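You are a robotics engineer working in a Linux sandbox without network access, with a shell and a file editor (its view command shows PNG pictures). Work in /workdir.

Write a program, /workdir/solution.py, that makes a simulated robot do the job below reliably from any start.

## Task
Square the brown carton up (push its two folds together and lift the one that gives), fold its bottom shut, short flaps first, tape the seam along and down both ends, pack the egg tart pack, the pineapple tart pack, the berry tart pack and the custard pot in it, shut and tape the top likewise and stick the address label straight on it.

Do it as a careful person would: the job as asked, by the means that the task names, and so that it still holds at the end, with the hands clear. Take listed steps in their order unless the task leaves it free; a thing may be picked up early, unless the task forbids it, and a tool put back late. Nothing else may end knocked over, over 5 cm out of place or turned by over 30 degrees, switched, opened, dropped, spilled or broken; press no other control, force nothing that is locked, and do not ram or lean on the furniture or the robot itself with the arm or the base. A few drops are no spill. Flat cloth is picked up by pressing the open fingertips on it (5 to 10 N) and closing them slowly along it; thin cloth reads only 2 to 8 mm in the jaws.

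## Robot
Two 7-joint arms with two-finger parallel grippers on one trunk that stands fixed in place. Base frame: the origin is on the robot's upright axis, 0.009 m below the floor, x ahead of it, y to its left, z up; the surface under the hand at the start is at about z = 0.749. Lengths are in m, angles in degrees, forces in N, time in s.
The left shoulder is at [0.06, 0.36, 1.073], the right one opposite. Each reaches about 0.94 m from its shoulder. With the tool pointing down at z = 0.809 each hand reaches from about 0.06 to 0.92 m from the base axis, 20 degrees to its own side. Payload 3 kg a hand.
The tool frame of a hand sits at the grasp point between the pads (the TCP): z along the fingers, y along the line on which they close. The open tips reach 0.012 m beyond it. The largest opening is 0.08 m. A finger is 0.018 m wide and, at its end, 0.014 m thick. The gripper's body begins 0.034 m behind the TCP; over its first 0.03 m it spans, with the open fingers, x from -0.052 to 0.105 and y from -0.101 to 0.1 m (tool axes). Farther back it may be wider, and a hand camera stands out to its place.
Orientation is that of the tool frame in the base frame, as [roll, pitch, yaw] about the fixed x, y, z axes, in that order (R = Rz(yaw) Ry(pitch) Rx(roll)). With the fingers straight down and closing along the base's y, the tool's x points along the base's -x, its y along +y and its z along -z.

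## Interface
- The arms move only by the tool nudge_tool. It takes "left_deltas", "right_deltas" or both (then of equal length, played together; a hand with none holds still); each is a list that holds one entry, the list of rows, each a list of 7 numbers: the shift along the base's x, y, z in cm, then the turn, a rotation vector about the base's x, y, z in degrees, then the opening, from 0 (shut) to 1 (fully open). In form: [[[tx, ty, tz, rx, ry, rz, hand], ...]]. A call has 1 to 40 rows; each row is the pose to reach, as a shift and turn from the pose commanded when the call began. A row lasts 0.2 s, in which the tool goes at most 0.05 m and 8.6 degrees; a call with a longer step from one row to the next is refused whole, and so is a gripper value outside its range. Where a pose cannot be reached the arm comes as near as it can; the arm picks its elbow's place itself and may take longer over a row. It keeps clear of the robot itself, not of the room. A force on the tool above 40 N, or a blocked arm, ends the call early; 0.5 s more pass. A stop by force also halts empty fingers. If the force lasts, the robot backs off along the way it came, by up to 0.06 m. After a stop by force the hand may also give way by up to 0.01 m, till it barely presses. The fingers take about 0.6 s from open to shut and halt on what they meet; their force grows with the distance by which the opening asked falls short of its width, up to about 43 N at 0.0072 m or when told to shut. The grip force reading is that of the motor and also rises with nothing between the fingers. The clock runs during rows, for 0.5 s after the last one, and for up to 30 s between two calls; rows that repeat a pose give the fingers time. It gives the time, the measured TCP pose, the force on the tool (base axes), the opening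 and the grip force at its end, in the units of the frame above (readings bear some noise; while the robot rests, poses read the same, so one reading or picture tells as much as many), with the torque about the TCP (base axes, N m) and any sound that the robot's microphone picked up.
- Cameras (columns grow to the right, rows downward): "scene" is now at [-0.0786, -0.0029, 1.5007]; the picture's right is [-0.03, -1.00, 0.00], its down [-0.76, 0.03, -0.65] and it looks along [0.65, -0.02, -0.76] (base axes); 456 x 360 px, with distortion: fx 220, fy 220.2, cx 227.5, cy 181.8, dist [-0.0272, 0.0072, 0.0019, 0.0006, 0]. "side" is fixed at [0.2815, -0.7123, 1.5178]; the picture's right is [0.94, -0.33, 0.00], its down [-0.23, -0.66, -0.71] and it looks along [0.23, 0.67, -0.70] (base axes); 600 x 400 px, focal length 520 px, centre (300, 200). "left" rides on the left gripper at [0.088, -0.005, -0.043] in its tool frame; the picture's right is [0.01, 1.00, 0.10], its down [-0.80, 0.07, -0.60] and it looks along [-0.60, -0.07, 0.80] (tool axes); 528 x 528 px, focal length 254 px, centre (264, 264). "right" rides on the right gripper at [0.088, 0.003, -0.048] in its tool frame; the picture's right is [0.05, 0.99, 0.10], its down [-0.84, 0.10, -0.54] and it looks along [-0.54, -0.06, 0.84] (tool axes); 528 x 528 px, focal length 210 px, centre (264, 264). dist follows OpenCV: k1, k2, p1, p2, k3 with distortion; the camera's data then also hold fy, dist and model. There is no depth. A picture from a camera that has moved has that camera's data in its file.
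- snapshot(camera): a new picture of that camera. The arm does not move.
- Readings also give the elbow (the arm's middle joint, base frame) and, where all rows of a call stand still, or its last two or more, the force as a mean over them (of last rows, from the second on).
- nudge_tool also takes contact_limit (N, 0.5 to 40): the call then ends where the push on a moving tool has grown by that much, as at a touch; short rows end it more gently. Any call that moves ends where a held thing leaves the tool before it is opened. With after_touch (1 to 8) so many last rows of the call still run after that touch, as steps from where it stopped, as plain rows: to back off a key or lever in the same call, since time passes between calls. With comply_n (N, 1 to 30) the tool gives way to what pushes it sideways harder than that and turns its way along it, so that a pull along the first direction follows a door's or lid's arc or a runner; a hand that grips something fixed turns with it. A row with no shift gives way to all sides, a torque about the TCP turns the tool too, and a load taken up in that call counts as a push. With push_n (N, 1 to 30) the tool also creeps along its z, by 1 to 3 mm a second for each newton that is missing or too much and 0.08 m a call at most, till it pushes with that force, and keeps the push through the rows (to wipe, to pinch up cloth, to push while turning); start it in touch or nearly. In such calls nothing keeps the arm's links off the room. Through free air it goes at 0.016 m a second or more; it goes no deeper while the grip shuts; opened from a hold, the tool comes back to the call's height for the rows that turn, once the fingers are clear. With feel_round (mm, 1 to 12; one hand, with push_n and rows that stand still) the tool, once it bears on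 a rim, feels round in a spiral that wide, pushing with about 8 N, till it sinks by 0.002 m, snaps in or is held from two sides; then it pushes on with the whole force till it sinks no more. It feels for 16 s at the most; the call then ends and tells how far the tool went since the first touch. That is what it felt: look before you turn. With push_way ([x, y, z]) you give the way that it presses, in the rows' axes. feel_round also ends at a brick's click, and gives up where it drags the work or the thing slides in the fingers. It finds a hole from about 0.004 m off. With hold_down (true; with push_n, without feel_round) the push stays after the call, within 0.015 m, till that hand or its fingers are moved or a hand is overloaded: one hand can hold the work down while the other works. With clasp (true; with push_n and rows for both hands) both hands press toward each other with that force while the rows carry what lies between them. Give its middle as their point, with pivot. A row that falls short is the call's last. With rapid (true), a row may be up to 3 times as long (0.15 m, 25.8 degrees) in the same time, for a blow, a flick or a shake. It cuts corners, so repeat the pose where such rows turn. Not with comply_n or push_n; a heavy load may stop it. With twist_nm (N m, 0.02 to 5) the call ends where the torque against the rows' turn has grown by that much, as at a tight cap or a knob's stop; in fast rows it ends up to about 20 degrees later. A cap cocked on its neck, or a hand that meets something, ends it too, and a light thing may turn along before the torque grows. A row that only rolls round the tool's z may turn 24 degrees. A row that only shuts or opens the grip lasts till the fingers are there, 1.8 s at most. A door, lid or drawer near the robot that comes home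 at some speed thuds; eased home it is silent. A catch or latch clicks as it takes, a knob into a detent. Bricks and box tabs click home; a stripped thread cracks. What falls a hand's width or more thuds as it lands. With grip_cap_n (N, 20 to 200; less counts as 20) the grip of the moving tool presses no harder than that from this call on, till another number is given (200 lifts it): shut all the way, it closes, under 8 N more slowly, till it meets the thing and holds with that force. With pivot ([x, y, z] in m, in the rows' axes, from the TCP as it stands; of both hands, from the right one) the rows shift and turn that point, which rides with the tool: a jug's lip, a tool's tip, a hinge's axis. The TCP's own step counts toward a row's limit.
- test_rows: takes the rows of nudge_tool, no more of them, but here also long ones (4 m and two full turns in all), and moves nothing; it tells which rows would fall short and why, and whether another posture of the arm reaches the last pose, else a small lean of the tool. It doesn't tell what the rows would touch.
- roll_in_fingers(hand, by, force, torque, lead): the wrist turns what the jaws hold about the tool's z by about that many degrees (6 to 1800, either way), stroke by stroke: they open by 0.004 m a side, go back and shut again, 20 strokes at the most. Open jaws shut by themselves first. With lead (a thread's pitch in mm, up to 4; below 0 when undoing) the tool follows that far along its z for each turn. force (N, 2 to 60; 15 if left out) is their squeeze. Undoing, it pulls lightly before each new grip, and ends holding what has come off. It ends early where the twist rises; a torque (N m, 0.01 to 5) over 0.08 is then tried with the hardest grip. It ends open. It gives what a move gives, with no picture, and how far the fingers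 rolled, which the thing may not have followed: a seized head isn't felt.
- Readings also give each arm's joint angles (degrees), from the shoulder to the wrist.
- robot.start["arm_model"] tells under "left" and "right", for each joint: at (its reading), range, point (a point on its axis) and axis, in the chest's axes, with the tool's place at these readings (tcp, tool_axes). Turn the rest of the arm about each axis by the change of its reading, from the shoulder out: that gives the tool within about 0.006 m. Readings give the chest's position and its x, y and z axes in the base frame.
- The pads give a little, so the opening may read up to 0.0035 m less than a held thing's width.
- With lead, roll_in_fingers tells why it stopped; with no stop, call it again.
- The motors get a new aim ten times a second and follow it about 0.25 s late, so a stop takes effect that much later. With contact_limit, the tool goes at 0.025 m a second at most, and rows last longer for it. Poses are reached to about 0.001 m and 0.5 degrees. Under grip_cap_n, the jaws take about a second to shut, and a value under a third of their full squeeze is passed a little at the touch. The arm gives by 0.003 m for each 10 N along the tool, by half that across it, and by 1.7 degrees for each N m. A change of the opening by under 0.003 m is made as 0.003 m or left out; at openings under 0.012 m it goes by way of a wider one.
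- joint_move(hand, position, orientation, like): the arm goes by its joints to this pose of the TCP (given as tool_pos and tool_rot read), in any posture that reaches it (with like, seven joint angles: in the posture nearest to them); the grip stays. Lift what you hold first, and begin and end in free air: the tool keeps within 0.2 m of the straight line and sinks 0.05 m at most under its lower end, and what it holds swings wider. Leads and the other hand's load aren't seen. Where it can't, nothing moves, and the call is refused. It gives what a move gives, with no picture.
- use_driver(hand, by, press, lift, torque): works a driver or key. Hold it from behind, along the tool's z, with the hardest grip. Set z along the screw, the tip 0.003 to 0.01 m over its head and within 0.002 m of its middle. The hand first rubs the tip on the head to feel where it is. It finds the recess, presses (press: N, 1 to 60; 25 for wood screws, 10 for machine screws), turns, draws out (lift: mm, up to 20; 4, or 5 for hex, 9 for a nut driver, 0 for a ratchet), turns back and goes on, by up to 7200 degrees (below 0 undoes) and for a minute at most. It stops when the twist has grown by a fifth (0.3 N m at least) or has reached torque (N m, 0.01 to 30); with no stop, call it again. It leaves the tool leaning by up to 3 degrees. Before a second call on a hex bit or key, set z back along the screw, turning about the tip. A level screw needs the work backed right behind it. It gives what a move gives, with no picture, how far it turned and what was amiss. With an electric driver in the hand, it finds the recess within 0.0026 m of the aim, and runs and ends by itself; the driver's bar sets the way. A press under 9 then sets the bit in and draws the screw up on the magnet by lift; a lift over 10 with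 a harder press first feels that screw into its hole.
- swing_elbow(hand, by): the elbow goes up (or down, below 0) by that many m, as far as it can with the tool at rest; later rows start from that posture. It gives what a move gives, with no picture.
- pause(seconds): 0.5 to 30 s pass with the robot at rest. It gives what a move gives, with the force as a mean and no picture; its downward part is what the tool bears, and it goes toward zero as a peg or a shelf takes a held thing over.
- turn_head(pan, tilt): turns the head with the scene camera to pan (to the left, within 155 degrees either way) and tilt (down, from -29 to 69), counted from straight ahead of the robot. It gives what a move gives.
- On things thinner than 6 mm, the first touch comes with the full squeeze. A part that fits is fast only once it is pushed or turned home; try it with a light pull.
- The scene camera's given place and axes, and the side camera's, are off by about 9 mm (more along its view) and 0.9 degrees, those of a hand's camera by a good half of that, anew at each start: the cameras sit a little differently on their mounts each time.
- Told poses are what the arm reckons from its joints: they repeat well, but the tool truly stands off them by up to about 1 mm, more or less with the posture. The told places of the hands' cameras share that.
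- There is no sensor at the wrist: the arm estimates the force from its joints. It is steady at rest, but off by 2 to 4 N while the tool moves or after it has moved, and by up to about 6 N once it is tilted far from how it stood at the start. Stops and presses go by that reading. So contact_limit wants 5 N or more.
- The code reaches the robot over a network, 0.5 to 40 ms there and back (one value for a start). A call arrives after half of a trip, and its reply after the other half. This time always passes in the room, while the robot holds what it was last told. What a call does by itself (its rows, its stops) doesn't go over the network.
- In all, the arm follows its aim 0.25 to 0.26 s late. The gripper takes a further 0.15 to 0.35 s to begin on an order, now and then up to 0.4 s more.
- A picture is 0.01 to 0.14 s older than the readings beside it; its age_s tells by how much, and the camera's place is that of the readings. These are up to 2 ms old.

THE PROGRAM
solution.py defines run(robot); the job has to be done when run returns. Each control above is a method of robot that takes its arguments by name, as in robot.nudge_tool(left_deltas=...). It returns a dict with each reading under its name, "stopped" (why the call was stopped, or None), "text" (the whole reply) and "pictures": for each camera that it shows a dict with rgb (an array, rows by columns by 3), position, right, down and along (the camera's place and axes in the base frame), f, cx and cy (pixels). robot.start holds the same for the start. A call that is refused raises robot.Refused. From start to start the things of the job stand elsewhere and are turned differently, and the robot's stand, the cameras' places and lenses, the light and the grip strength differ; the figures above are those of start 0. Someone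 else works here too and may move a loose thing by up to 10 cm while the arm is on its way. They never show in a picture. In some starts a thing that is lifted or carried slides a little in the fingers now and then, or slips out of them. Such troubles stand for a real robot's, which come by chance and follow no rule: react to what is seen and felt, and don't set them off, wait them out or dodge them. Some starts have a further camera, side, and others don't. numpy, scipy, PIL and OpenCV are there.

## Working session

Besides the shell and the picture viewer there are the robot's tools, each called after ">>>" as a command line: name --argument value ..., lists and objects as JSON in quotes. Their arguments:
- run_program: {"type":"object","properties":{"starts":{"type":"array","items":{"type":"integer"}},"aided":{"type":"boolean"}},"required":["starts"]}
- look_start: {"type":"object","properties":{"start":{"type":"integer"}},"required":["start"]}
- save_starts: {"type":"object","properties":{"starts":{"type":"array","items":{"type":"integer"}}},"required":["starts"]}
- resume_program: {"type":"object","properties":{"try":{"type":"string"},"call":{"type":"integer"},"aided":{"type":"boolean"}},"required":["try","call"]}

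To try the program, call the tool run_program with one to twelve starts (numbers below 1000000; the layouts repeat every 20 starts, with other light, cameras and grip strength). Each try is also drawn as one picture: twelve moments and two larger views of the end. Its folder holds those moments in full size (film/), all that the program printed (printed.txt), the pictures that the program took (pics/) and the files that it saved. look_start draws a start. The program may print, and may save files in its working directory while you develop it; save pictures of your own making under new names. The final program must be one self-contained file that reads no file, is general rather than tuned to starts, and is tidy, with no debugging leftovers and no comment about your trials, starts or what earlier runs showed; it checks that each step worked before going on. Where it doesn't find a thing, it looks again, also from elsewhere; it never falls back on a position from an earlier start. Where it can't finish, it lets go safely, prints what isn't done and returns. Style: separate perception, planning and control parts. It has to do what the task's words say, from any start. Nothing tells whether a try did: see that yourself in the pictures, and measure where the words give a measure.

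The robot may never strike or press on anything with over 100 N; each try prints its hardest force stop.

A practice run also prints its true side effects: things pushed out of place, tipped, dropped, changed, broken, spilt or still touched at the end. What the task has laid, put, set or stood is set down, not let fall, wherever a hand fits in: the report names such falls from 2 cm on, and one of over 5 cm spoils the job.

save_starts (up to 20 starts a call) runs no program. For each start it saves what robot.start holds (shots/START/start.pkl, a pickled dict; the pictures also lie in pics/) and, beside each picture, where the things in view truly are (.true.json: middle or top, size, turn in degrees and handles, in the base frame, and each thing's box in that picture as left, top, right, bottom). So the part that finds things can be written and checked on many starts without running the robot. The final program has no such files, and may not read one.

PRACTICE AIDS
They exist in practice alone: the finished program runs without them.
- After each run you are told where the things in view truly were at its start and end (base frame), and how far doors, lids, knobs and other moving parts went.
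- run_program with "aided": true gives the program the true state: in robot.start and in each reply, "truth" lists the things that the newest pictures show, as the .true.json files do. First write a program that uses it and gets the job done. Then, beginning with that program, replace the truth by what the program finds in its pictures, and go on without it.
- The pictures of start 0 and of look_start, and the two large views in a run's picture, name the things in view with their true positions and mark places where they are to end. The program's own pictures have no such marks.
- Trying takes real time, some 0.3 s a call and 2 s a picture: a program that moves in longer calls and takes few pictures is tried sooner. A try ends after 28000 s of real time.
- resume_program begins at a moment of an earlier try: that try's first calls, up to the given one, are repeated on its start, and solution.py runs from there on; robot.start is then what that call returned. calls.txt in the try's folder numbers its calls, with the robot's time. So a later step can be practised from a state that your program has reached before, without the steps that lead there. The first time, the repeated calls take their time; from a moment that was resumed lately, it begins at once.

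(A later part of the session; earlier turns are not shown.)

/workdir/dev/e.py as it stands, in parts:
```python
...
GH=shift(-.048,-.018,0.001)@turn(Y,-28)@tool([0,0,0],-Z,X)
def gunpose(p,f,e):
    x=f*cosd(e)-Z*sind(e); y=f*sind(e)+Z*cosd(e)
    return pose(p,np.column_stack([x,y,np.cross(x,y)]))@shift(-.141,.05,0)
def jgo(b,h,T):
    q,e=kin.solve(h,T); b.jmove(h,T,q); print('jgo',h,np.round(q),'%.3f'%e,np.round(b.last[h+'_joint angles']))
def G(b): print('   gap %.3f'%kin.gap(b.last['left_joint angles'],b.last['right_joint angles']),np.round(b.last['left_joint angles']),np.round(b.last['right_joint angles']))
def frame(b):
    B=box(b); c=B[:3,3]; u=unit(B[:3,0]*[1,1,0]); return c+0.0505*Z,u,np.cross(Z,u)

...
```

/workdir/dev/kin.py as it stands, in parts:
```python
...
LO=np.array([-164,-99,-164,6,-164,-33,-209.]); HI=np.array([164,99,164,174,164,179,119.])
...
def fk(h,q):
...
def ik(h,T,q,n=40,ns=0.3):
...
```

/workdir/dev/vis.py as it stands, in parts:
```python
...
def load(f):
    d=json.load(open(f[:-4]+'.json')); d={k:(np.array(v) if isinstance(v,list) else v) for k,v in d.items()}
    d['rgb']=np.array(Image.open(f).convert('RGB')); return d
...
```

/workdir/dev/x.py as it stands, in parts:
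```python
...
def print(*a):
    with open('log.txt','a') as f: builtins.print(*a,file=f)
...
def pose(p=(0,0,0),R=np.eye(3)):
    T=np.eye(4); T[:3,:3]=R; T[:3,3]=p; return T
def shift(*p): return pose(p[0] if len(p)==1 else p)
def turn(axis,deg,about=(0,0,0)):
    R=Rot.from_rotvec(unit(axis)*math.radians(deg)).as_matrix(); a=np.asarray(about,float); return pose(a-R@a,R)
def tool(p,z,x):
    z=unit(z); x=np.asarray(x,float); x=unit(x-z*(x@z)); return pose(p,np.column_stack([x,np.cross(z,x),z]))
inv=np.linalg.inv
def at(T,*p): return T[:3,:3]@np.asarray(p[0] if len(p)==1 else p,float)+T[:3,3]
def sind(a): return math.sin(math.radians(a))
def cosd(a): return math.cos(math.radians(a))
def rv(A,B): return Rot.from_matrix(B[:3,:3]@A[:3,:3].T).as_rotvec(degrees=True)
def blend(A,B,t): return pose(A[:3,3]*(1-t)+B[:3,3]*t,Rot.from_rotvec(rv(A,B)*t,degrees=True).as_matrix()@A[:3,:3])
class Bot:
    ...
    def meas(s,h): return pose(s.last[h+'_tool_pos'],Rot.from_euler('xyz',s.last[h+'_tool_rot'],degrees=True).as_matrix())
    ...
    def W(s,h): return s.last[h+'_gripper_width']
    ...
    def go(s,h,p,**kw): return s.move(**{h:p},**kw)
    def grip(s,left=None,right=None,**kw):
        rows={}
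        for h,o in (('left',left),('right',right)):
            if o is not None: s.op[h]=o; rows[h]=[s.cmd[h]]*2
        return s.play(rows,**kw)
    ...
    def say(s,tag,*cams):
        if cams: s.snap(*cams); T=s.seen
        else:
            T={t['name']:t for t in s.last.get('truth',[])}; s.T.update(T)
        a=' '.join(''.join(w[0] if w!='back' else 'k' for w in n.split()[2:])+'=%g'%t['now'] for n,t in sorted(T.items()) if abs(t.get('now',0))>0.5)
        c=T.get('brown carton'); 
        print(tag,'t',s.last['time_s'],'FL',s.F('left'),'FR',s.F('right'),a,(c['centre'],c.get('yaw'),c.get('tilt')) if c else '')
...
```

```bash
cd /workdir && cat dev/x.py && cat dev/e.py && cat solution.py && cat dev/kin.py
```

```text
"""dev experiment layer"""
import math, time, pickle, json, os
import numpy as np, cv2
from scipy.spatial.transform import Rotation as Rot
np.set_printoptions(precision=4,suppress=True,linewidth=160)
X,Y,Z=np.eye(3)
import builtins
def print(*a):
    with open('log.txt','a') as f: builtins.print(*a,file=f)
HANDS=('left','right')
def unit(v):
    v=np.asarray(v,float); return v/np.linalg.norm(v)
def pose(p=(0,0,0),R=np.eye(3)):
    T=np.eye(4); T[:3,:3]=R; T[:3,3]=p; return T
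def shift(*p): return pose(p[0] if len(p)==1 else p)
def turn(axis,deg,about=(0,0,0)):
    R=Rot.from_rotvec(unit(axis)*math.radians(deg)).as_matrix(); a=np.asarray(about,float); return pose(a-R@a,R)
def tool(p,z,x):
    z=unit(z); x=np.asarray(x,float); x=unit(x-z*(x@z)); return pose(p,np.column_stack([x,np.cross(z,x),z]))
inv=np.linalg.inv
def at(T,*p): return T[:3,:3]@np.asarray(p[0] if len(p)==1 else p,float)+T[:3,3]
def sind(a): return math.sin(math.radians(a))
def cosd(a): return math.cos(math.radians(a))
def rv(A,B): return Rot.from_matrix(B[:3,:3]@A[:3,:3].T).as_rotvec(degrees=True)
def blend(A,B,t): return pose(A[:3,3]*(1-t)+B[:3,3]*t,Rot.from_rotvec(rv(A,B)*t,degrees=True).as_matrix()@A[:3,:3])
class Bot:
    def __init__(s,robot):
        s.r=robot; s.last=robot.start; s.cmd={}; s.op={}; s.T={}
        for h in HANDS:
            s.cmd[h]=s.meas(h); s.op[h]=min(0.08,s.last[h+'_gripper_width'])
            if s.last[h+'_grip_force']>8: s.op[h]=0
        for t in robot.start.get('truth',[]): s.T[t['name']]=t
    def meas(s,h): return pose(s.last[h+'_tool_pos'],Rot.from_euler('xyz',s.last[h+'_tool_rot'],degrees=True).as_matrix())
    def F(s,h): return np.array(s.last[h+'_wrist_force'])
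    def W(s,h): return s.last[h+'_gripper_width']
    def play(s,rows,**kw):
        n=len(next(iter(rows.values())))
        for i in range(0,n,40):
            a={h+'_deltas':[[[float(x) for x in [*((T[:3,3]-s.cmd[h][:3,3])*100),*rv(s.cmd[h],T),min(1,max(0,s.op[h]/0.08))]] for T in r[i:i+40]]] for h,r in rows.items()}
            s.last=s.r.nudge_tool(**a,**kw)
            extra={k:v for k,v in s.last.items() if not k.startswith(('left_','right_','chest','head','time','text','truth','pict','stop')) and 'joints allow' not in k}
            if extra: print('   !',extra)
            for h,r in rows.items():
                s.cmd[h]=r[i:i+40][-1]
                e=s.meas(h)[:3,3]-s.cmd[h][:3,3]; ea=np.linalg.norm(rv(s.cmd[h],s.meas(h)))
                if s.last['stopped'] or 'push_n' in kw or 'comply_n' in kw: s.cmd[h]=s.meas(h)
                elif np.linalg.norm(e)>0.012 or ea>7:
                    print('   ! off',h,e,ea,s.last[h+'_joint angles']); s.cmd[h]=s.meas(h)
                    if np.linalg.norm(e)>0.02 or ea>10: raise SystemExit
            if s.last['stopped']:
                print('   ! stopped',s.last['stopped']); return False
        return True
    def move(s,left=None,right=None,v=0.2,w=40,hold=0,**kw):
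        ways={h:([p] if isinstance(p,np.ndarray) else list(p)) for h,p in (('left',left),('right',right)) if p is not None}
        m=max(map(len,ways.values())); rows={h:[] for h in ways}; cur={h:s.cmd[h] for h in ways}
        for k in range(m):
            nx={h:p[min(k,len(p)-1)] for h,p in ways.items()}
            n=max(max(1,math.ceil(np.linalg.norm(nx[h][:3,3]-cur[h][:3,3])/(v*0.2)-1e-6),math.ceil(np.linalg.norm(rv(cur[h],nx[h]))/(w*0.2)-1e-6)) for h in ways)
            for h in ways: rows[h]+=[blend(cur[h],nx[h],i/n) for i in range(1,n+1)]
            cur=nx
        for h in ways: rows[h]+=[cur[h]]*hold
        return s.play(rows,**kw)
    def go(s,h,p,**kw): return s.move(**{h:p},**kw)
    def grip(s,left=None,right=None,**kw):
        rows={}
        for h,o in (('left',left),('right',right)):
            if o is not None: s.op[h]=o; rows[h]=[s.cmd[h]]*2
        return s.play(rows,**kw)
    def jmove(s,h,T,like=None):
        s.last=s.r.joint_move(hand=h,position=T[:3,3].tolist(),orientation=Rot.from_matrix(T[:3,:3]).as_euler('xyz',degrees=True).tolist(),**({'like':list(map(float,like))} if like is not None else {})); s.cmd[h]=T
    def snap(s,*cams):
        s.seen={}; out=[]
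        for c in cams or ('side',):
            r=s.r.snapshot(camera=c); out.append(r['pictures'][c])
            for t in r.get('truth',[]): s.T[t['name']]=t; s.seen[t['name']]=t
        return out
    def say(s,tag,*cams):
        if cams: s.snap(*cams); T=s.seen
        else:
            T={t['name']:t for t in s.last.get('truth',[])}; s.T.update(T)
        a=' '.join(''.join(w[0] if w!='back' else 'k' for w in n.split()[2:])+'=%g'%t['now'] for n,t in sorted(T.items()) if abs(t.get('now',0))>0.5)
        c=T.get('brown carton'); 
        print(tag,'t',s.last['time_s'],'FL',s.F('left'),'FR',s.F('right'),a,(c['centre'],c.get('yaw'),c.get('tilt')) if c else '')
def look(target,direction,dist,up=Z):
    Rc=tool([0.088,0,-0.045],[-0.57,-0.06,0.82],[-0.82,0.08,-0.57])
    return tool(np.array(target)-unit(direction)*dist,direction,up)@inv(Rc)
from x import *
def box(b,cams=('side','scene')):
    """frame at the middle of the tube: x=u, y=v(top), z=front->back"""
    b.snap(*cams); T=b.seen
    g=lambda n: np.array(T[n]['centre']) if n in T else None
    f,k,l,r=[g('brown carton'+n) for n in ('',' back wall',' left wall',' right wall')]
    c=(l+r)/2 if l is not None and r is not None else (f+k)/2
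    u=unit(r-c if r is not None else c-l); w=k-c if k is not None else c-f
    w=unit(w-u*(w@u)); return pose(c,np.column_stack([u,np.cross(w,u),w]))
def roll(b,c,u,off,f0,f1,target,zt,e=8,half=0.1237,yaw=0):
    """c middle, off contact offset (world), hands turn about -u from f0 to f1"""
    H={h:turn(-u,f0)@tool([0,0,0],-s*u*cosd(e)-Z*sind(e),Z)@shift(-0.009,0,-0.012) for h,s in (('left',-1),('right',1))}
    P=lambda gap,up=0,M=np.eye(4):[M@shift(c+off+s*u*(half+gap)+up*Z)@H[h] for h,s in (('left',-1),('right',1))]
    b.op={'left':0.04,'right':0.04}
    b.move(*P(0.05,0.1)); b.move(*P(0.03)); b.move(*P(0.004),v=0.05,hold=1); F0=b.F('left')-b.F('right'); b.say('pre')
    for gap in np.arange(-0.002,-0.012,-0.002):
        b.move(*P(gap),v=0.03,hold=1); f=-(b.F('left')-b.F('right')-F0)@u/2; print(gap,f)
        if f>10: break
    Ms=[shift((target-c)*t+Z*0.06)@turn(Z,yaw*t,c)@turn(-u,(f1-f0)*t,c) for t in np.linspace(0,1,10)]
    W=[P(gap,0,M) for M in Ms]; b.move([w[0] for w in W],[w[1] for w in W],v=0.1,w=30); b.say('rolled','side')
    M=shift(-0.06*Z)@Ms[-1]; b.move(*P(gap,0,M),v=0.05,hold=1); b.say('down','side')
    b.move(*P(0.03,0,M),v=0.05); b.move(*[shift(0.1*Z)@p for p in P(0.06,0,M)]); b.say('free','side','scene')
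import kin
GH=shift(-.048,-.018,0.001)@turn(Y,-28)@tool([0,0,0],-Z,X)
def gunpose(p,f,e):
    x=f*cosd(e)-Z*sind(e); y=f*sind(e)+Z*cosd(e)
    return pose(p,np.column_stack([x,y,np.cross(x,y)]))@shift(-.141,.05,0)
def jgo(b,h,T):
    q,e=kin.solve(h,T); b.jmove(h,T,q); print('jgo',h,np.round(q),'%.3f'%e,np.round(b.last[h+'_joint angles']))
def G(b): print('   gap %.3f'%kin.gap(b.last['left_joint angles'],b.last['right_joint angles']),np.round(b.last['left_joint angles']),np.round(b.last['right_joint angles']))
def frame(b):
    B=box(b); c=B[:3,3]; u=unit(B[:3,0]*[1,1,0]); return c+0.0505*Z,u,np.cross(Z,u)

def shorts(b,T=(150,150)):
    top,u,w=frame(b)
    def SP(s,d,h): return pose(top+s*u*d+h*Z+0.0*w)@turn(w,s*8)@shift(s*u*0.04)@tool([0,0,0],-Z,-w)@shift(0,0,-0.012)   # pad edge of inner finger
    both=lambda d,h:[SP(s,d,h) for s in (-1,1)]
    b.op={'left':0.08,'right':0.08}
    b.move(*both(0.19,0.12)); b.move(*both(0.155,0.10)); b.move(*both(0.155,0.055),v=0.08); b.say('pre')
    W=[both(*p) for p in ((0.138,0.055),(0.118,0.05),(0.104,0.035),(0.10,0.01),(0.10,-0.02))]
    b.move([p[0] for p in W],[p[1] for p in W],v=0.04); b.say('mid')
    b.move(*[SP(s,0.1217-0.036*sind(t)+0.002*cosd(t),-0.004+0.036*cosd(t)+0.002*sind(t)) for s,t in zip((-1,1),T)],v=0.03)
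    b.last=b.r.pause(seconds=8); b.say('held')
    W=[both(*p) for p in ((0.102,0.02),(0.14,0.07),(0.2,0.14))]
    b.move([p[0] for p in W],[p[1] for p in W],v=0.06); b.say('free','side')
def longs(b):
    top,u,w=frame(b)
    def LP(lat,h,lean,du=0.0):   # inner edge of tips
        return [tool(top+s*w*lat-s*u*du+h*Z,-Z*cosd(lean)-s*w*sind(lean),s*w)@shift(0.009,0,-0.012) for s in (1,-1)]
    P=LP(0.11,0.15,15,0.22); jgo(b,'left',P[0]); jgo(b,'right',P[1])
    b.move(*LP(0.11,0.11,20)); G(b); b.move(*LP(0.10,0.066,20),v=0.06); b.say('pre','scene')
    def lo(t):
        r=np.interp(t,[0,45,90],[0.066,0.055,0.035]); return LP(0.0815-r*sind(t)+0.002*cosd(t),r*cosd(t)+0.003*sind(t),np.interp(t,[0,60],[20,25]))
    for t in (10,20,40,60,75,85,90,93):
        if not b.move(*lo(t),v=0.05,hold=1): break
        b.say(t)
        if max(np.linalg.norm(b.F(h)) for h in HANDS)>22: break
    G(b); b.last=b.r.pause(seconds=10); b.say('held','scene')
    b.move(*LP(0.07,0.05,25),v=0.06); b.move(*LP(0.10,0.10,20)); b.move(*LP(0.1,0.14,10,0.22)); b.say('free','side','scene')
import sys; sys.path.insert(0,'/workdir/dev')
from e import *
def run(robot):
    b=Bot(robot); shorts(b); longs(b)
    g=b.T['red tape gun']; Gn=pose(g['centre'])@turn(Z,g['yaw']); H=Gn@GH
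    b.op['right']=0.06
    b.go('right',[shift(0.25*Z)@H,shift(0.08*Z)@H]); b.go('right',H,v=0.05); b.grip(right=0); print(b.W('right'))
    b.go('right',shift(0.25*Z)@H,v=0.1); b.say('gun','right','side'); print(b.T['red tape gun'],(b.meas('right')@inv(GH))[:3,3])
"""offline FR3 model in the robot's own joint readings"""
from x import *
LO=np.array([-164,-99,-164,6,-164,-33,-209.]); HI=np.array([164,99,164,174,164,179,119.])
def Rz(a):
    c,s=math.cos(a),math.sin(a); return np.array([[c,-s,0],[s,c,0],[0,0,1]])
def Ry(a):
    c,s=math.cos(a),math.sin(a); return np.array([[c,0,s],[0,1,0],[-s,0,c]])
def fk(h,q):
    m=-1 if h=='left' else 1; q=np.radians(q)
    p=np.array([0.06,-m*0.36,1.073]); P=[];A=[]
    P.append(p);A.append(m*Z); R=Rz(m*q[0])
    P.append(p);A.append(R[:,1]); R=R@Ry(q[1])
    p=p+0.316*R[:,2]; P.append(p);A.append(m*R[:,2]); R=R@Rz(m*q[2])
    p=p+0.0825*R[:,0]; P.append(p);A.append(R[:,1]); R=R@Ry(q[3])
    p=p-0.0825*R[:,0]+0.384*R[:,2]; P.append(p);A.append(m*R[:,2]); R=R@Rz(m*q[4])
    P.append(p);A.append(R[:,1]); R=R@Ry(q[5])
    p=p-0.088*R[:,0]; P.append(p);A.append(m*R[:,2]); R=R@Rz(m*q[6])
    return pose(p+0.207*R[:,2],R),np.array(P),np.array(A)
def ik(h,T,q,n=40,ns=0.3):
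    q=np.array(q,float)
    for i in range(n):
        F,P,A=fk(h,q)
        e=np.r_[T[:3,3]-F[:3,3],np.radians(rv(F,T))*0.3]
        J=np.r_[np.cross(A,F[:3,3]-P).T,A.T*0.3]
        Ji=J.T@np.linalg.inv(J@J.T+1e-4*np.eye(6))
        g=np.exp((LO-q)/20)-np.exp((q-HI)/20)
        d=Ji@e+(ns*(np.eye(7)-Ji@J)@g if i<n-3 else 0)
        d*=min(1,0.3/max(1e-9,abs(d).max()))
        q=np.clip(q+np.degrees(d),LO,HI)
    return q,np.linalg.norm(e)
def margin(q): return min((q-LO).min(),(HI-q).min())
Q0=[10,-5,0,125,0,58,10]
def follow(h,poses,q=Q0,n=6):
    out=[]; cur=fk(h,q)[0]
    for T in poses:
        k=max(1,int(np.linalg.norm(rv(cur,T))/10),int(np.linalg.norm(T[:3,3]-cur[:3,3])/0.04)); worst=999;we=0
        for i in range(1,k+1):
            q,e=ik(h,blend(cur,T,i/k),q,n); worst=min(worst,margin(q)); we=max(we,e)
        out.append((q,e,worst,we)); cur=T
    return out
def show(h,poses,q=Q0):
    for q,e,w,we in follow(h,poses,q):
        F,P,A=fk(h,q); builtins.print(h,np.round(q),'err %.3f/%.3f margin %.0f/%.0f'%(e,we,margin(q),w),'elbow',P[3].round(2),'wrist',P[4].round(2))
    return q
def balls(h,q):
    F,P,A=fk(h,q); m=-1 if h=='left' else 1
    z5=m*A[4]; y5=A[5]; z7=F[:3,2]; y4=A[3]; w=P[4]
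    B=[(P[0],.11),(P[0]+m*A[2]*.12,.065),(P[0]+m*A[2]*.22,.062),(P[3]+.045*y4,.062),(P[3]-.045*y4,.062),(w-.30*z5,.06),(w-.23*z5,.06),(w-.18*z5-.04*y5,.055),(w-.12*z5-.08*y5,.036),(w-.07*z5-.09*y5,.036),
       (w-.072*y5,.058),(w-.02*y5,.055),(w,.05),(P[6]-.035*z7,.05),(P[6]+.015*z7,.05),(P[6]+.065*z7,.048),(at(F,0,.065,-.125),.028)]
    B+=[(at(F,0,y,z),.028) for y in (-.075,-.025,.025,.075) for z in (-.09,-.06)]+[(at(F,.088,0,-.055),.022)]
    return np.array([b[0] for b in B]),np.array([b[1] for b in B])
def gap(ql,qr):
    a,ra=balls('left',ql); b,rb=balls('right',qr)
    return (np.linalg.norm(a[:,None]-b[None],axis=2)-ra[:,None]-rb[None]).min()
def solve(h,T,near=None):
    best=None
    for q in ([near] if near is not None else [])+[[10,10,0,125,j5,60,j7] for j5 in (0,90,-90) for j7 in (-140,-45,50)]:
        q,e=ik(h,T,q,30)
        sc=min(margin(q),35)-e*3000-0.15*abs(q[2])
        if best is None or sc>best[0]+0.5: best=(sc,q,e)
    return best[1],best[2]
```

View /workdir/start0/pics/000_side.png

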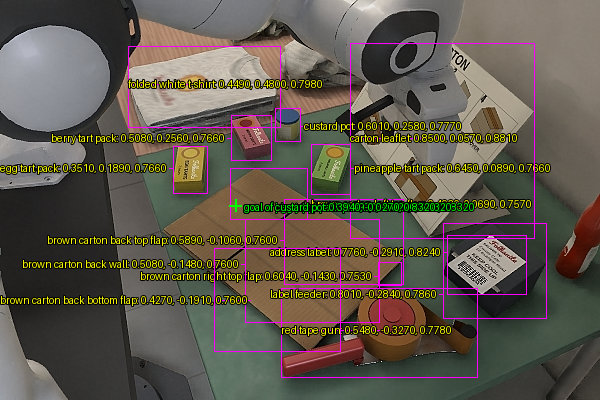

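```bash
cd /workdir && ls runs/025_start4 runs/025_start4/pics && tail -8 runs/025_start4/calls.txt | cut -c1-200; cat dev/show dev/last dev/vis.py dev/mont.py; python3 -c "
import json
for t in json.load(open('shots/4/pics/000_scene.true.json')) if True else []: print(t)
" | cut -c1-300; ls shots/4/pics
```

```text
runs/025_start4:
calls.txt
film
film.png
log.txt
pics
printed.txt
solution.py

runs/025_start4/pics:
050_side.json
050_side.png
051_scene.json
051_scene.png
062_side.json
062_side.png
063_side.json
063_side.png
064_scene.json
064_scene.png
070_scene.json
070_scene.png
081_scene.json
081_scene.png
085_side.json
085_side.png
086_scene.json
086_scene.png
60 111.4 s pause
61 111.4 s snapshot
62 113.0 s nudge_tool
63 113.9 s nudge_tool
64 116.4 s nudge_tool
65 116.5 s snapshot
66 116.5 s snapshot
67 121.4 s nudge_tool
#!/bin/bash
cd /workdir; d=$(dev/last); cat $d/log.txt | sed 's/ kw=[0-9.]*//; s/ rw=[0-9.]*//; s/  */ /g' | cut -c1-170; tail -1 $d/calls.txt
#!/bin/bash
ls -d /workdir/runs/* | tail -${1:-1}
import json, numpy as np, cv2
from PIL import Image
def load(f):
    d=json.load(open(f[:-4]+'.json')); d={k:(np.array(v) if isinstance(v,list) else v) for k,v in d.items()}
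    d['rgb']=np.array(Image.open(f).convert('RGB')); return d
def proj(c,P):
    d=np.asarray(P)-c['position']; z=d@c['along']; x=d@c['right']/z; y=d@c['down']/z
    if 'dist' in c:
        k1,k2,p1,p2,k3=c['dist']; r=x*x+y*y; s=1+k1*r+k2*r*r+k3*r**3
        x,y=x*s+2*p1*x*y+p2*(r+2*x*x),y*s+p1*(r+2*y*y)+2*p2*x*y
    u=np.stack([c['cx']+c['f']*x,c['cy']+c.get('fy',c['f'])*y],-1)
    u[z<=0.005]=-1e4
    return u
def rect(c,o,ex,ey,xr,yr,res,grid=0.01):
    xs=np.arange(xr[0],xr[1],res); ys=np.arange(yr[1],yr[0],-res)
    P=np.array(o)+xs[None,:,None]*np.array(ex)+ys[:,None,None]*np.array(ey)
    u=proj(c,P).astype(np.float32)-0.5
    im=cv2.remap(c['rgb'],u[...,0],u[...,1],cv2.INTER_CUBIC)
    if grid:
        for x in np.arange(np.ceil(xr[0]/grid),xr[1]/grid):
            for y in np.arange(np.ceil(yr[0]/grid),yr[1]/grid):
                p=(int(round((x*grid-xr[0])/res)),int(round((yr[1]-y*grid)/res)))
                big=x%5==0 and y%5==0
                cv2.circle(im,p,2 if big else 1,(0,255,255),-1)
                if big: cv2.putText(im,'%d,%d'%(round(x*grid*1000),round(y*grid*1000)),(p[0]+3,p[1]-3),0,0.35,(255,255,0))
    return im
#!/usr/bin/env python3
"""mont.py out cols scale files... (file[:x0,y0,x1,y1])"""
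import sys
from PIL import Image, ImageDraw
out,cols,sc=sys.argv[1],int(sys.argv[2]),float(sys.argv[3])
ims=[]
for f in sys.argv[4:]:
    c=None
    if ':' in f: f,c=f.split(':'); c=tuple(map(int,c.split(',')))
    im=Image.open(f).convert('RGB')
    if c: im=im.crop(c)
    im=im.resize((int(im.width*sc),int(im.height*sc)),Image.LANCZOS)
    ImageDraw.Draw(im).text((3,3),f.split('/')[-1][:-4],fill=(255,255,0))
    ims.append(im)
w=max(i.width for i in ims);h=max(i.height for i in ims)
W=Image.new('RGB',(w*min(cols,len(ims)),h*((len(ims)+cols-1)//cols)))
for k,i in enumerate(ims): W.paste(i,(w*(k%cols),h*(k//cols)))
W.save(out)
time_s
things
000_left.json
000_left.png
000_left.true.json
000_right.json
000_right.png
000_right.true.json
000_scene.json
000_scene.png
000_scene.true.json
000_side.json
000_side.png
000_side.true.json
```

```bash
cd /workdir && python3 -c "
import json
for t in json.load(open('shots/4/pics/000_scene.true.json'))['things']: print(t)
" | cut -c1-330; cat runs/025_start4/log.txt | cut -c1-220 | tail -22; python3 dev/mont.py v/a.png 2 1.3 runs/025_start4/pics/085_side.png runs/025_start4/pics/086_scene.png; ls v
```

```text
{'name': 'brown carton', 'centre': [0.45, 0.073, 0.744], 'size': [0.24, 0.101, 0.004], 'yaw': -92.0, 'tilt': 0, 'foot_top_z': [0.742, 0.745]}
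{'name': 'egg tart pack', 'centre': [0.281, 0.254, 0.759], 'size': [0.115, 0.059, 0.035], 'yaw': 102.0, 'tilt': 0, 'foot_top_z': [0.742, 0.777], 'box': [150, 207, 185, 228]}
{'name': 'brown carton inside', 'top': [0.405, 0.074, 0.825], 'size': [0.228, 0.148], 'yaw': -92.0}
{'name': 'pineapple tart pack', 'centre': [0.394, 0.292, 0.759], 'size': [0.115, 0.059, 0.035], 'yaw': 51.0, 'tilt': 0, 'foot_top_z': [0.742, 0.777], 'box': [152, 178, 182, 207]}
{'name': 'berry tart pack', 'centre': [0.653, 0.063, 0.759], 'size': [0.115, 0.059, 0.035], 'yaw': -141.0, 'tilt': 0, 'foot_top_z': [0.742, 0.777], 'box': [217, 139, 242, 163]}
{'name': 'custard pot', 'centre': [0.586, 0.25, 0.77], 'size': [0.056, 0.056, 0.056], 'yaw': -138.0, 'tilt': 0, 'foot_top_z': [0.742, 0.797], 'box': [180, 148, 193, 164]}
{'name': 'address label', 'centre': [0.822, -0.248, 0.817], 'size': [0.076, 0.114, 0.0], 'yaw': -107.0, 'tilt': 0, 'foot_top_z': [0.816, 0.818], 'box': [287, 118, 305, 133]}
{'name': 'brown carton back wall', 'centre': [0.445, -0.087, 0.753], 'moves': 'turns', 'axis': [-1.0, 0.03, 0.0], 'pivot': [0.441, -0.207, 0.751], 'now': 178.0, 'shut_open': [90.0, 0.0], 'box': [230, 178, 291, 205]}
{'name': 'brown carton back top flap', 'centre': [0.536, -0.09, 0.753], 'handles': [[0.568, -0.091, 0.753]], 'moves': 'turns', 'axis': [0.03, 1.0, 0.0], 'pivot': [0.495, -0.088, 0.753], 'now': 0.0, 'shut_open': [90.0, 0.0], 'box': [233, 163, 288, 183]}
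{'name': 'brown carton right wall', 'centre': [0.443, -0.127, 0.746], 'moves': 'turns', 'axis': [-1.0, 0.03, 0.0], 'pivot': [0.446, -0.047, 0.745], 'now': 2.0, 'shut_open': [90.0, 0.0]}
{'name': 'brown carton back bottom flap', 'centre': [0.353, -0.084, 0.753], 'handles': [[0.32, -0.122, 0.753]], 'moves': 'turns', 'axis': [-0.03, -1.0, 0.0], 'pivot': [0.394, -0.085, 0.753], 'now': 0.0, 'shut_open': [90.0, 0.0], 'box': [228, 198, 291, 223]}
{'name': 'brown carton right bottom flap', 'centre': [0.356, -0.124, 0.746], 'handles': [[0.325, -0.097, 0.746]], 'moves': 'turns', 'axis': [0.03, 1.0, -0.03], 'pivot': [0.397, -0.125, 0.746], 'now': -0.0, 'shut_open': [90.0, 0.0]}
{'name': 'brown carton front top flap', 'centre': [0.541, 0.07, 0.744], 'handles': [[0.573, 0.069, 0.744]], 'moves': 'turns', 'axis': [-0.03, -1.0, 0.0], 'pivot': [0.5, 0.071, 0.744], 'now': 0.0, 'shut_open': [90.0, 0.0]}
{'name': 'brown carton left top flap', 'centre': [0.539, 0.11, 0.75], 'handles': [[0.571, 0.109, 0.75]], 'moves': 'turns', 'axis': [0.03, 1.0, -0.03], 'pivot': [0.498, 0.112, 0.75], 'now': 0.0, 'shut_open': [90.0, 0.0], 'box': [197, 162, 234, 178]}
{'name': 'brown carton left wall', 'centre': [0.451, 0.113, 0.75], 'moves': 'turns', 'axis': [-1.0, 0.03, 0.0], 'pivot': [0.449, 0.033, 0.751], 'now': 2.0, 'shut_open': [90.0, 0.0], 'box': [191, 175, 232, 197]}
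{'name': 'folded white t-shirt', 'centre': [0.446, 0.533, 0.791], 'size': [0.286, 0.372, 0.02], 'yaw': -87.0, 'tilt': 0, 'foot_top_z': [0.781, 0.801], 'box': [61, 143, 154, 211]}
pre t 64.4 FL [ 0.8 -0.1  1.6] FR [ 1.8 -2.   2.2] kw=89.6 lw=90.4 rw=90.4 ([0.388, -0.017, 0.873], -92.0, 90)
mid t 68.4 FL [-0.2 -1.   9. ] FR [ 2.5 -2.3  9.5] kw=89.8 lbf=123.7 lw=90.2 rbf=122.7 rw=90.2 ([0.388, -0.017, 0.873], -92.0, 90)
held t 78.0 FL [-0.6 -2.7  6.9] FR [ 0.9 -0.5  6.2] kw=89.8 lbf=146 lw=90.2 rbf=145.7 rw=90.2 ([0.388, -0.017, 0.873], -92.0, 90)
free t 82.4 FL [-1.7 -1.3  0.3] FR [ 1.9 -1.4  0.7] lbf=88 lw=89.8 rbf=87.8 rw=89.8 ([0.388, -0.017, 0.873], -92.0, 90)
jgo left [  13.   12.    3.  100.    3.   84. -167.] 0.000 [  12.   12.    5.   99.    2.   84. -167.]
jgo right [ 24. -56.   4. 166.  -4.  57.  31.] 0.000 [ 24. -56.   4. 166.  -5.  57.  31.]
   gap 0.099 [  24.   34.   13.   74.    4.   90. -148.] [ 22. -23.  32. 148.  -6.  41.  60.]
pre t 92.9 FL [1.4 1.3 1.1] FR [ 0.4 -1.5  1.4] kw=90.2 lbf=88 lw=89.8 rbf=87.8 rw=89.8 ([0.388, -0.017, 0.873], -92.0, 90)
10 t 94.3 FL [ 3.6 -0.1  2.8] FR [-3.3 -2.3  1.2] kbf=8.8 kw=90.3 fbf=9.3 lbf=87.9 lw=89.7 rbf=87.7 rw=89.7 ([0.388, -0.016, 0.873], -92.0, 90)
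20 t 95.4 FL [7.6 0.1 3.4] FR [-7.5 -2.8  2.2] kbf=17.2 kw=90.4 fbf=18.1 lbf=87.9 lw=89.6 rbf=87.7 rw=89.6 ([0.388, -0.016, 0.873], -92.0, 90)
40 t 96.8 FL [2.4 2.7 8.6] FR [-3.  -3.4  8.3] kbf=36.5 kw=90.4 fbf=37.8 lbf=87.9 lw=89.6 rbf=87.7 rw=89.6 ([0.388, -0.016, 0.873], -92.0, 90)
60 t 97.9 FL [ 0.4  1.7 11.8] FR [ 1.8 -1.   8.5] kbf=55.1 kw=90.4 fbf=56.3 lbf=87.9 lw=89.6 rbf=87.8 rw=89.6 ([0.388, -0.016, 0.873], -92.0, 90)
75 t 99.0 FL [-4.5  0.7 16.1] FR [ 4.1 -2.3 15.7] kbf=65.8 kw=90.4 fbf=68.2 lbf=88.5 lw=89.6 rbf=88.4 rw=89.6 ([0.388, -0.016, 0.873], -92.0, 90)
85 t 100.0 FL [-8.5  2.5 16.9] FR [ 8.8 -0.9 14.5] kbf=79.3 kw=90.4 fbf=84 ftf=0.8 lbf=89.4 lw=89.6 rbf=89.3 rw=89.6 ([0.387, -0.016, 0.873], -92.0, 90)
90 t 100.9 FL [-13.4   4.3  17.3] FR [11.4 -2.5 15. ] kbf=90.3 kw=90.4 fbf=90.3 ftf=0.7 lbf=90 lw=89.6 rbf=90 rw=89.6 ([0.388, -0.016, 0.873], -92.0, 90)
   gap 0.030 [  25.   31.   13.   94.    8.   78. -148.] [  5.  -1.  40. 146. -47.  24.  88.]
held t 111.4 FL [-13.3   4.2  17.4] FR [11.1 -2.6 14.9] kbf=90.3 kw=90.4 fbf=90.3 ftf=0.7 lbf=90 lw=89.6 rbf=90 rw=89.6 ([0.388, -0.016, 0.873], -92.0, 90)
free t 116.4 FL [-0.7 -0.3  2.5] FR [ 2.8 -0.9  0.4] kbf=53.1 kw=90.4 fbf=53.1 lbf=87.9 lw=89.6 rbf=87.7 rw=89.6 ([0.387, -0.016, 0.873], -92.0, 90)
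   ! {'right hand out of reach, approached as far as the arm can': 'row 21 (row 21: joint 7 at its end (1 is at the shoulder); short by 0.002 m and 3.0 degrees)'}
   ! off right [-0.0062  0.0055  0.1726] 11.032892083718021 [-64.3, -92.7, 66.6, 162.9, 90.8, 82.8, 118.6]
a.png
b.png
```

View /workdir/v/a.png

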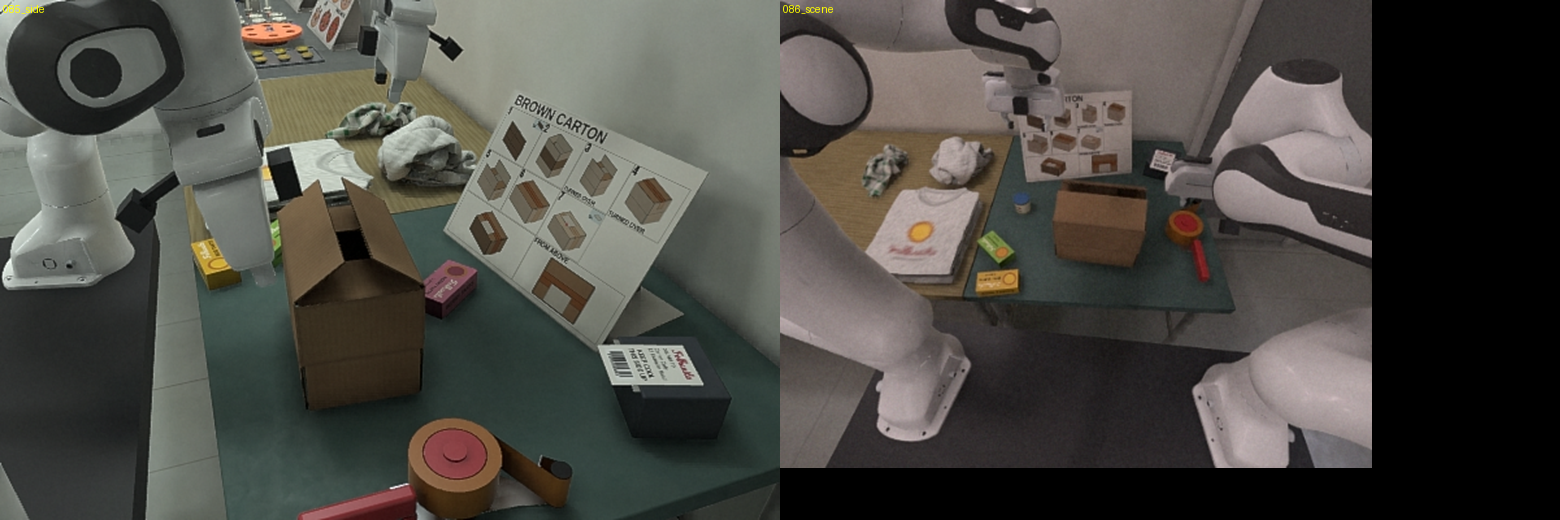

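```bash
cd /workdir && cat > solution.py <<'EOF'
import sys; sys.path.insert(0,'/workdir/dev')
from e import *
def run(robot):
    b=Bot(robot); top,u,w=frame(b); print(top,u,w)
    g=b.T['red tape gun']; Gn=pose(g['centre'])@turn(Z,g['yaw']); H=Gn@GH
    b.grip(right=0.06,left=0.03)
    b.go('right',shift(0.1*Z)@b.cmd['right'])
    jgo(b,'right',shift(0.25*Z)@H)
    b.go('right',[shift(0.08*Z)@H]); b.go('right',H,v=0.05); b.grip(right=0); print(b.W('right'))
    b.go('right',shift(0.3*Z)@H,v=0.1); b.say('gun','right','side'); print(b.T['red tape gun'],(b.meas('right')@inv(GH))[:3,3])
    L=lambda s,h,lean=50: tool(top+s*u+h*Z,-Z*cosd(lean)+u*sind(lean),u)@shift(0.009,0,-0.012)
    R=lambda s,h,e=45: gunpose(top+s*u+h*Z,u,e)@GH
    jgo(b,'left',L(-0.16,0.12)); b.go('left',L(-0.10,0.07)); b.go('left',L(-0.10,0.012),v=0.05); b.say('l')
    for h in (0.006,0.002,-0.002): b.go('left',L(-0.10,h),v=0.05,hold=1); b.say(h)
    jgo(b,'right',R(0.25,0.1)); G(b); b.go('right',R(0.16,-0.05)); G(b); b.say('pre','right','side','scene'); print(b.T['red tape gun'],(b.meas('right')@inv(GH))[:3,3])
    for s in np.arange(0.146,0.12,-0.002):
        b.go('right',R(s,-0.05),v=0.03,hold=1); b.say('%.3f'%s)
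    b.say('in','right','side','scene');print(b.T['red tape gun'],(b.meas('right')@inv(GH))[:3,3],b.W('right'))
EOF
```

```text
(no output)
```

>>> resume_program --try "025_start4" --call 66 --aided true

```text
start 4: the program ran to its end; ended at 128 s after 7 calls; force stops 0; side effects: none; picture: runs/026_start4/film.png
truly, at the start (base frame, m): brown carton middle [0.45, 0.073, 0.744], turned -92.0 degrees; egg tart pack middle [0.281, 0.254, 0.759], turned 102.0 degrees; brown carton inside top [0.405, 0.074, 0.825], turned -92.0 degrees; pineapple tart pack middle [0.394, 0.292, 0.759], turned 51.0 degrees; berry tart pack middle [0.653, 0.063, 0.759], turned -141.0 degrees; custard pot middle [0.586, 0.25, 0.77], turned -138.0 degrees; address label middle [0.822, -0.248, 0.817], turned -107.0 degrees; brown carton back wall middle [0.445, -0.087, 0.753], turned to 178.0 degrees (shut 90.0, open 0.0); brown carton back top flap middle [0.536, -0.09, 0.753], turned to 0.0 degrees (shut 90.0, open 0.0); brown carton right wall middle [0.443, -0.127, 0.746], turned to 2.0 degrees (shut 90.0, open 0.0); brown carton back bottom flap middle [0.353, -0.084, 0.753], turned to 0.0 degrees (shut 90.0, open 0.0); brown carton right bottom flap middle [0.356, -0.124, 0.746], turned to -0.0 degrees (shut 90.0, open 0.0); brown carton front top flap middle [0.541, 0.07, 0.744], turned to 0.0 degrees (shut 90.0, open 0.0); brown carton left top flap middle [0.539, 0.11, 0.75], turned to 0.0 degrees (shut 90.0, open 0.0); brown carton left wall middle [0.451, 0.113, 0.75], turned to 2.0 degrees (shut 90.0, open 0.0); folded white t-shirt middle [0.446, 0.533, 0.791], turned -87.0 degrees
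truly, at the end (base frame, m): brown carton middle [0.387, -0.016, 0.873], turned -92.0 degrees; egg tart pack middle [0.281, 0.254, 0.759], turned 102.0 degrees; brown carton inside top [0.469, -0.019, 0.918], turned -92.0 degrees; pineapple tart pack middle [0.394, 0.292, 0.759], turned 51.0 degrees; berry tart pack middle [0.653, 0.063, 0.759], turned -141.0 degrees; custard pot middle [0.586, 0.25, 0.77], turned -138.0 degrees; address label middle [0.822, -0.248, 0.817], turned -107.0 degrees; red tape gun middle [0.499, -0.312, 0.771], turned 2.0 degrees; brown carton right top flap middle [0.464, -0.142, 0.786], turned to 0.0 degrees (shut 90.0, open 0.0); brown carton right wall middle [0.464, -0.142, 0.873], turned to 89.6 degrees (shut 90.0, open 0.0); brown carton left bottom flap middle [0.472, 0.061, 0.922], turned to 87.9 degrees (shut 90.0, open 0.0); brown carton left wall middle [0.474, 0.102, 0.873], turned to 89.6 degrees (shut 90.0, open 0.0); brown carton right bottom flap middle [0.466, -0.101, 0.922], turned to 87.7 degrees (shut 90.0, open 0.0); brown carton back bottom flap middle [0.518, -0.022, 0.948], turned to 53.1 degrees (shut 90.0, open 0.0); brown carton back wall middle [0.551, -0.024, 0.873], turned to 90.4 degrees (shut 90.0, open 0.0); brown carton front bottom flap middle [0.42, -0.017, 0.948], turned to 53.1 degrees (shut 90.0, open 0.0)
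truly, parts that move: brown carton back wall turns from 90 (shut) to 0 (open) degrees: 178 at the start, 89.6 to 178 on the way, 90.4 at the end; brown carton back top flap turns from 90 (shut) to 0 (open) degrees: 0 at the start, 0 to 1 on the way, 1 at the end; brown carton right wall turns from 90 (shut) to 0 (open) degrees: 2 at the start, 2 to 90.4 on the way, 89.6 at the end; brown carton back bottom flap turns from 90 (shut) to 0 (open) degrees: 0 at the start, 0 to 90.3 on the way, 53.1 at the end; brown carton right bottom flap turns from 90 (shut) to 0 (open) degrees: -0 at the start, -0 to 145.7 on the way, 87.7 at the end; brown carton front top flap turns from 90 (shut) to 0 (open) degrees: 0 at the start, 0 to 1.3 on the way, 1.3 at the end; brown carton left top flap turns from 90 (shut) to 0 (open) degrees: 0 at the start, 0 to 0 on the way, -0 at the end; brown carton left wall turns from 90 (shut) to 0 (open) degrees: 2 at the start, 2 to 90.4 on the way, 89.6 at the end
```

```bash
cd /workdir && dev/show; ls $(dev/last)/pics | grep png
```

```text
[ 0.469 -0.02 0.9235] [-0.0409 -0.9992 0. ] [ 0.9992 -0.0409 0. ]
jgo right [ 12. -34. -12. 169. -20. 17. -164.] 0.000 [ 12. -34. -13. 169. -21. 17. -163.]
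 ! {'right hand out of reach, approached as far as the arm can': 'row 4 (row 4: joint 6 at its end (1 is at the shoulder); short by 0.006 m and 0.0 degrees)'}
 ! off right [0.0009 0.0008 0.0464] 0.2669882754480696 [10.7, 17.3, -5.6, 168.0, 0.1, -33.0, -176.2]
73 128.4 s nudge_tool
088_scene.png
089_side.png
090_scene.png
```

```bash
cd /workdir/dev && cat >> kin.py <<'EOF'
def _R(axis,a):
    c,s=np.cos(a),np.sin(a); R=np.zeros(a.shape+(3,3)); i,j=(axis+1)%3,(axis+2)%3
    R[...,axis,axis]=1; R[...,i,i]=R[...,j,j]=c; R[...,j,i]=s; R[...,i,j]=-s; return R
def postures(h,T,step=1.5):
    m=-1 if h=='left' else 1; S=np.array([0.06,-m*0.36,1.073])
    q7=np.radians(np.arange(LO[6],HI[6],step)); R6=T[:3,:3]@_R(2,-m*q7)
    v=at(T,0,0,-0.207)+0.088*R6[:,:,0]-S; a,b=math.hypot(.0825,.316),math.hypot(.0825,.384)
    out=[]
    with np.errstate(invalid='ignore'):
        q4=math.atan2(.0825,.316)+math.atan2(.0825,.384)+np.arccos(((v*v).sum(1)-a*a-b*b)/(2*a*b))
        v4=_R(1,-q4)@[.0825,0,.316]+[-.0825,0,.384]; v6=np.einsum('nij,ni->nj',R6,v)
        t=np.arcsin(-v6[:,1]/v4[:,0])
        for q5 in (t,np.pi-t):
            q6=np.arctan2(v4[:,0]*np.cos(q5),v4[:,2])-np.arctan2(v6[:,0],v6[:,2])
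            R3=R6@_R(1,-q6)@_R(2,-q5)@_R(1,-q4)
            for s in (1,-1):
                out.append(np.column_stack([m*np.arctan2(s*R3[:,1,2],s*R3[:,0,2]),s*np.arccos(R3[:,2,2]),m*np.arctan2(s*R3[:,2,1],-s*R3[:,2,0]),q4,m*q5,q6,q7]))
        mid=(LO+HI)/2; Q=(np.degrees(np.vstack(out))-mid+180)%360-180+mid
        return Q[((Q>LO)&(Q<HI)).all(1)]
def track(h,q,poses):
    """pure least-motion following"""
    cur=fk(h,q)[0]; out=[]
    for T in poses:
        k=max(1,int(np.linalg.norm(rv(cur,T))/5),int(np.linalg.norm(T[:3,3]-cur[:3,3])/0.02))
        for i in range(1,k+1):
            q,e=ik(h,blend(cur,T,i/k),q,3,0); out.append(q)
        cur=T
    return np.array(out)
EOF
python3 -c "
from kin import *
import builtins; P=builtins.print
for h,a,b in (('right',[24,-56,4,166,-5,57,31],[22,-23,32,148,-6,41,60]),('left',[12,12,5,99,2,84,-167],[24,34,13,74,4,90,-148]),('right',[22,-23,32,148,-6,41,60],[5,-1,40,146,-47,24,88]),('left',[24,34,13,74,4,90,-148],[25,31,13,94,8,78,-148]),('right',[12,-34,-13,169,-21,17,-163],[10.7, 17.3, -5.6, 168.0, 0.1, -33.0, -176.2])):
    P(track(h,a,[fk(h,b)[0]])[-1].round(),b)
T=fk('left',[10.7, 17.3, -5.6, 168.0, 0.1, -30.0, -176.2])[0]
Q=postures('left',T,8); P(Q.round()[::2]); P(max(abs(fk('left',q)[0]-T).max() for q in Q))
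import json
for s in range(20):
    d={}
    for c in ('scene','side','left','right'):
        try: d.update({t['name']:t for t in json.load(open(f'../shots/{s}/pics/000_{c}.true.json'))['things']})
        except: pass
    P(s,*[(d[n]['centre'][:2],d[n]['yaw']) if n in d else None for n in ('red tape gun','brown carton','address label')])
"
```

```text
[ 23. -23.  31. 148.  -7.  41.  61.] [22, -23, 32, 148, -6, 41, 60]
[  25.   34.   12.   74.    5.   90. -148.] [24, 34, 13, 74, 4, 90, -148]
[  2.  -1.  43. 146. -47.  24.  88.] [5, -1, 40, 146, -47, 24, 88]
[  24.   31.   14.   94.    7.   78. -148.] [25, 31, 13, 94, 8, 78, -148]
[ -31.   23.   41.  166.   27.  -33. -205.] [10.7, 17.3, -5.6, 168.0, 0.1, -33.0, -176.2]
[[ -24.   21.   34.  167.   25.  -32. -201.]
 [  -3.   18.   10.  168.    9.  -30. -185.]
 [  21.   18.  -18.  168.   -7.  -30. -169.]
 [  40.   22.  -40.  167.  -24.  -32. -153.]
 [-159.  -18.  162.  168.   -7.  -30. -169.]
 [-140.  -22.  140.  167.  -24.  -32. -153.]
 [-101.   77.   72.  160. -126.   60. -113.]
 [ -91.   51.   71.  157. -123.   39.  -97.]
 [ -77.   32.   64.  154. -126.   23.  -81.]
 [ -61.   22.   51.  151. -134.   13.  -65.]
 [ -41.   17.   35.  148. -143.    8.  -49.]
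 [ -22.   15.   19.  146. -154.    5.  -33.]
 [  35.   16.  -23.  145.  161.    4.   31.]
 [  49.   18.  -34.  146.  150.    6.   47.]
 [  65.   21.  -46.  149.  139.   10.   63.]
 [  80.   28.  -58.  152.  130.   16.   79.]
 [  94.   42.  -68.  155.  124.   28.   95.]
 [ 105.   64.  -72.  158.  124.   47.  111.]
 [  79.  -77. -108.  160. -126.   60. -113.]
 [  89.  -51. -109.  157. -123.   39.  -97.]
 [ 103.  -32. -116.  154. -126.   23.  -81.]
 [ 119.  -22. -129.  151. -134.   13.  -65.]
 [ 139.  -17. -145.  148. -143.    8.  -49.]
 [ 158.  -15. -161.  146. -154.    5.  -33.]
 [-138.  -16.  151.  145.  155.    5.   39.]
 [-123.  -19.  140.  148.  144.    7.   55.]
 [-107.  -24.  127.  150.  135.   12.   71.]
 [ -93.  -34.  117.  153.  127.   21.   87.]
 [ -80.  -52.  110.  157.  123.   36.  103.]]
1.1310397063368782e-15
0 ([0.548, -0.327], -4.0) ([0.434, -0.007], -62.0) ([0.776, -0.291], -74.0)
1 ([0.533, -0.397], 12.0) ([0.565, -0.039], -87.0) ([0.781, -0.382], -98.0)
2 ([0.522, -0.369], 53.0) ([0.407, -0.009], -87.0) ([0.732, -0.376], -89.0)
3 None ([0.554, -0.062], -131.0) ([0.806, -0.39], -107.0)
4 None ([0.45, 0.073], -92.0) ([0.822, -0.248], -107.0)
5 ([0.505, -0.241], 34.0) ([0.459, 0.139], -86.0) ([0.76, -0.189], -86.0)
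6 ([0.445, -0.439], -3.0) ([0.459, -0.077], -81.0) ([0.79, -0.439], -112.0)
7 None ([0.545, -0.084], -93.0) ([0.814, -0.477], -81.0)
8 ([0.568, -0.302], 23.0) None ([0.806, -0.339], -61.0)
9 ([0.479, -0.43], 1.0) ([0.422, -0.074], -83.0) ([0.792, -0.381], -122.0)
10 None ([0.531, -0.017], -105.0) ([0.895, -0.305], -103.0)
11 ([0.608, -0.268], -10.0) ([0.618, 0.074], -96.0) ([0.846, -0.253], -120.0)
12 ([0.474, -0.481], 0.0) ([0.496, -0.103], -95.0) ([0.738, -0.476], -95.0)
13 ([0.624, -0.454], 12.0) ([0.565, -0.08], -86.0) ([0.874, -0.419], -91.0)
14 ([0.624, -0.322], -9.0) None ([0.863, -0.335], -102.0)
15 ([0.596, -0.321], 10.0) ([0.508, 0.028], -82.0) ([0.841, -0.251], -115.0)
16 ([0.487, -0.379], 17.0) ([0.473, -0.025], -85.0) ([0.735, -0.339], -105.0)
17 None ([0.471, 0.002], -83.0) ([0.858, -0.314], -88.0)
18 None ([0.512, 0.053], -96.0) ([0.73, -0.329], -59.0)
19 None ([0.658, -0.056], -90.0) ([0.874, -0.458], -60.0)
```

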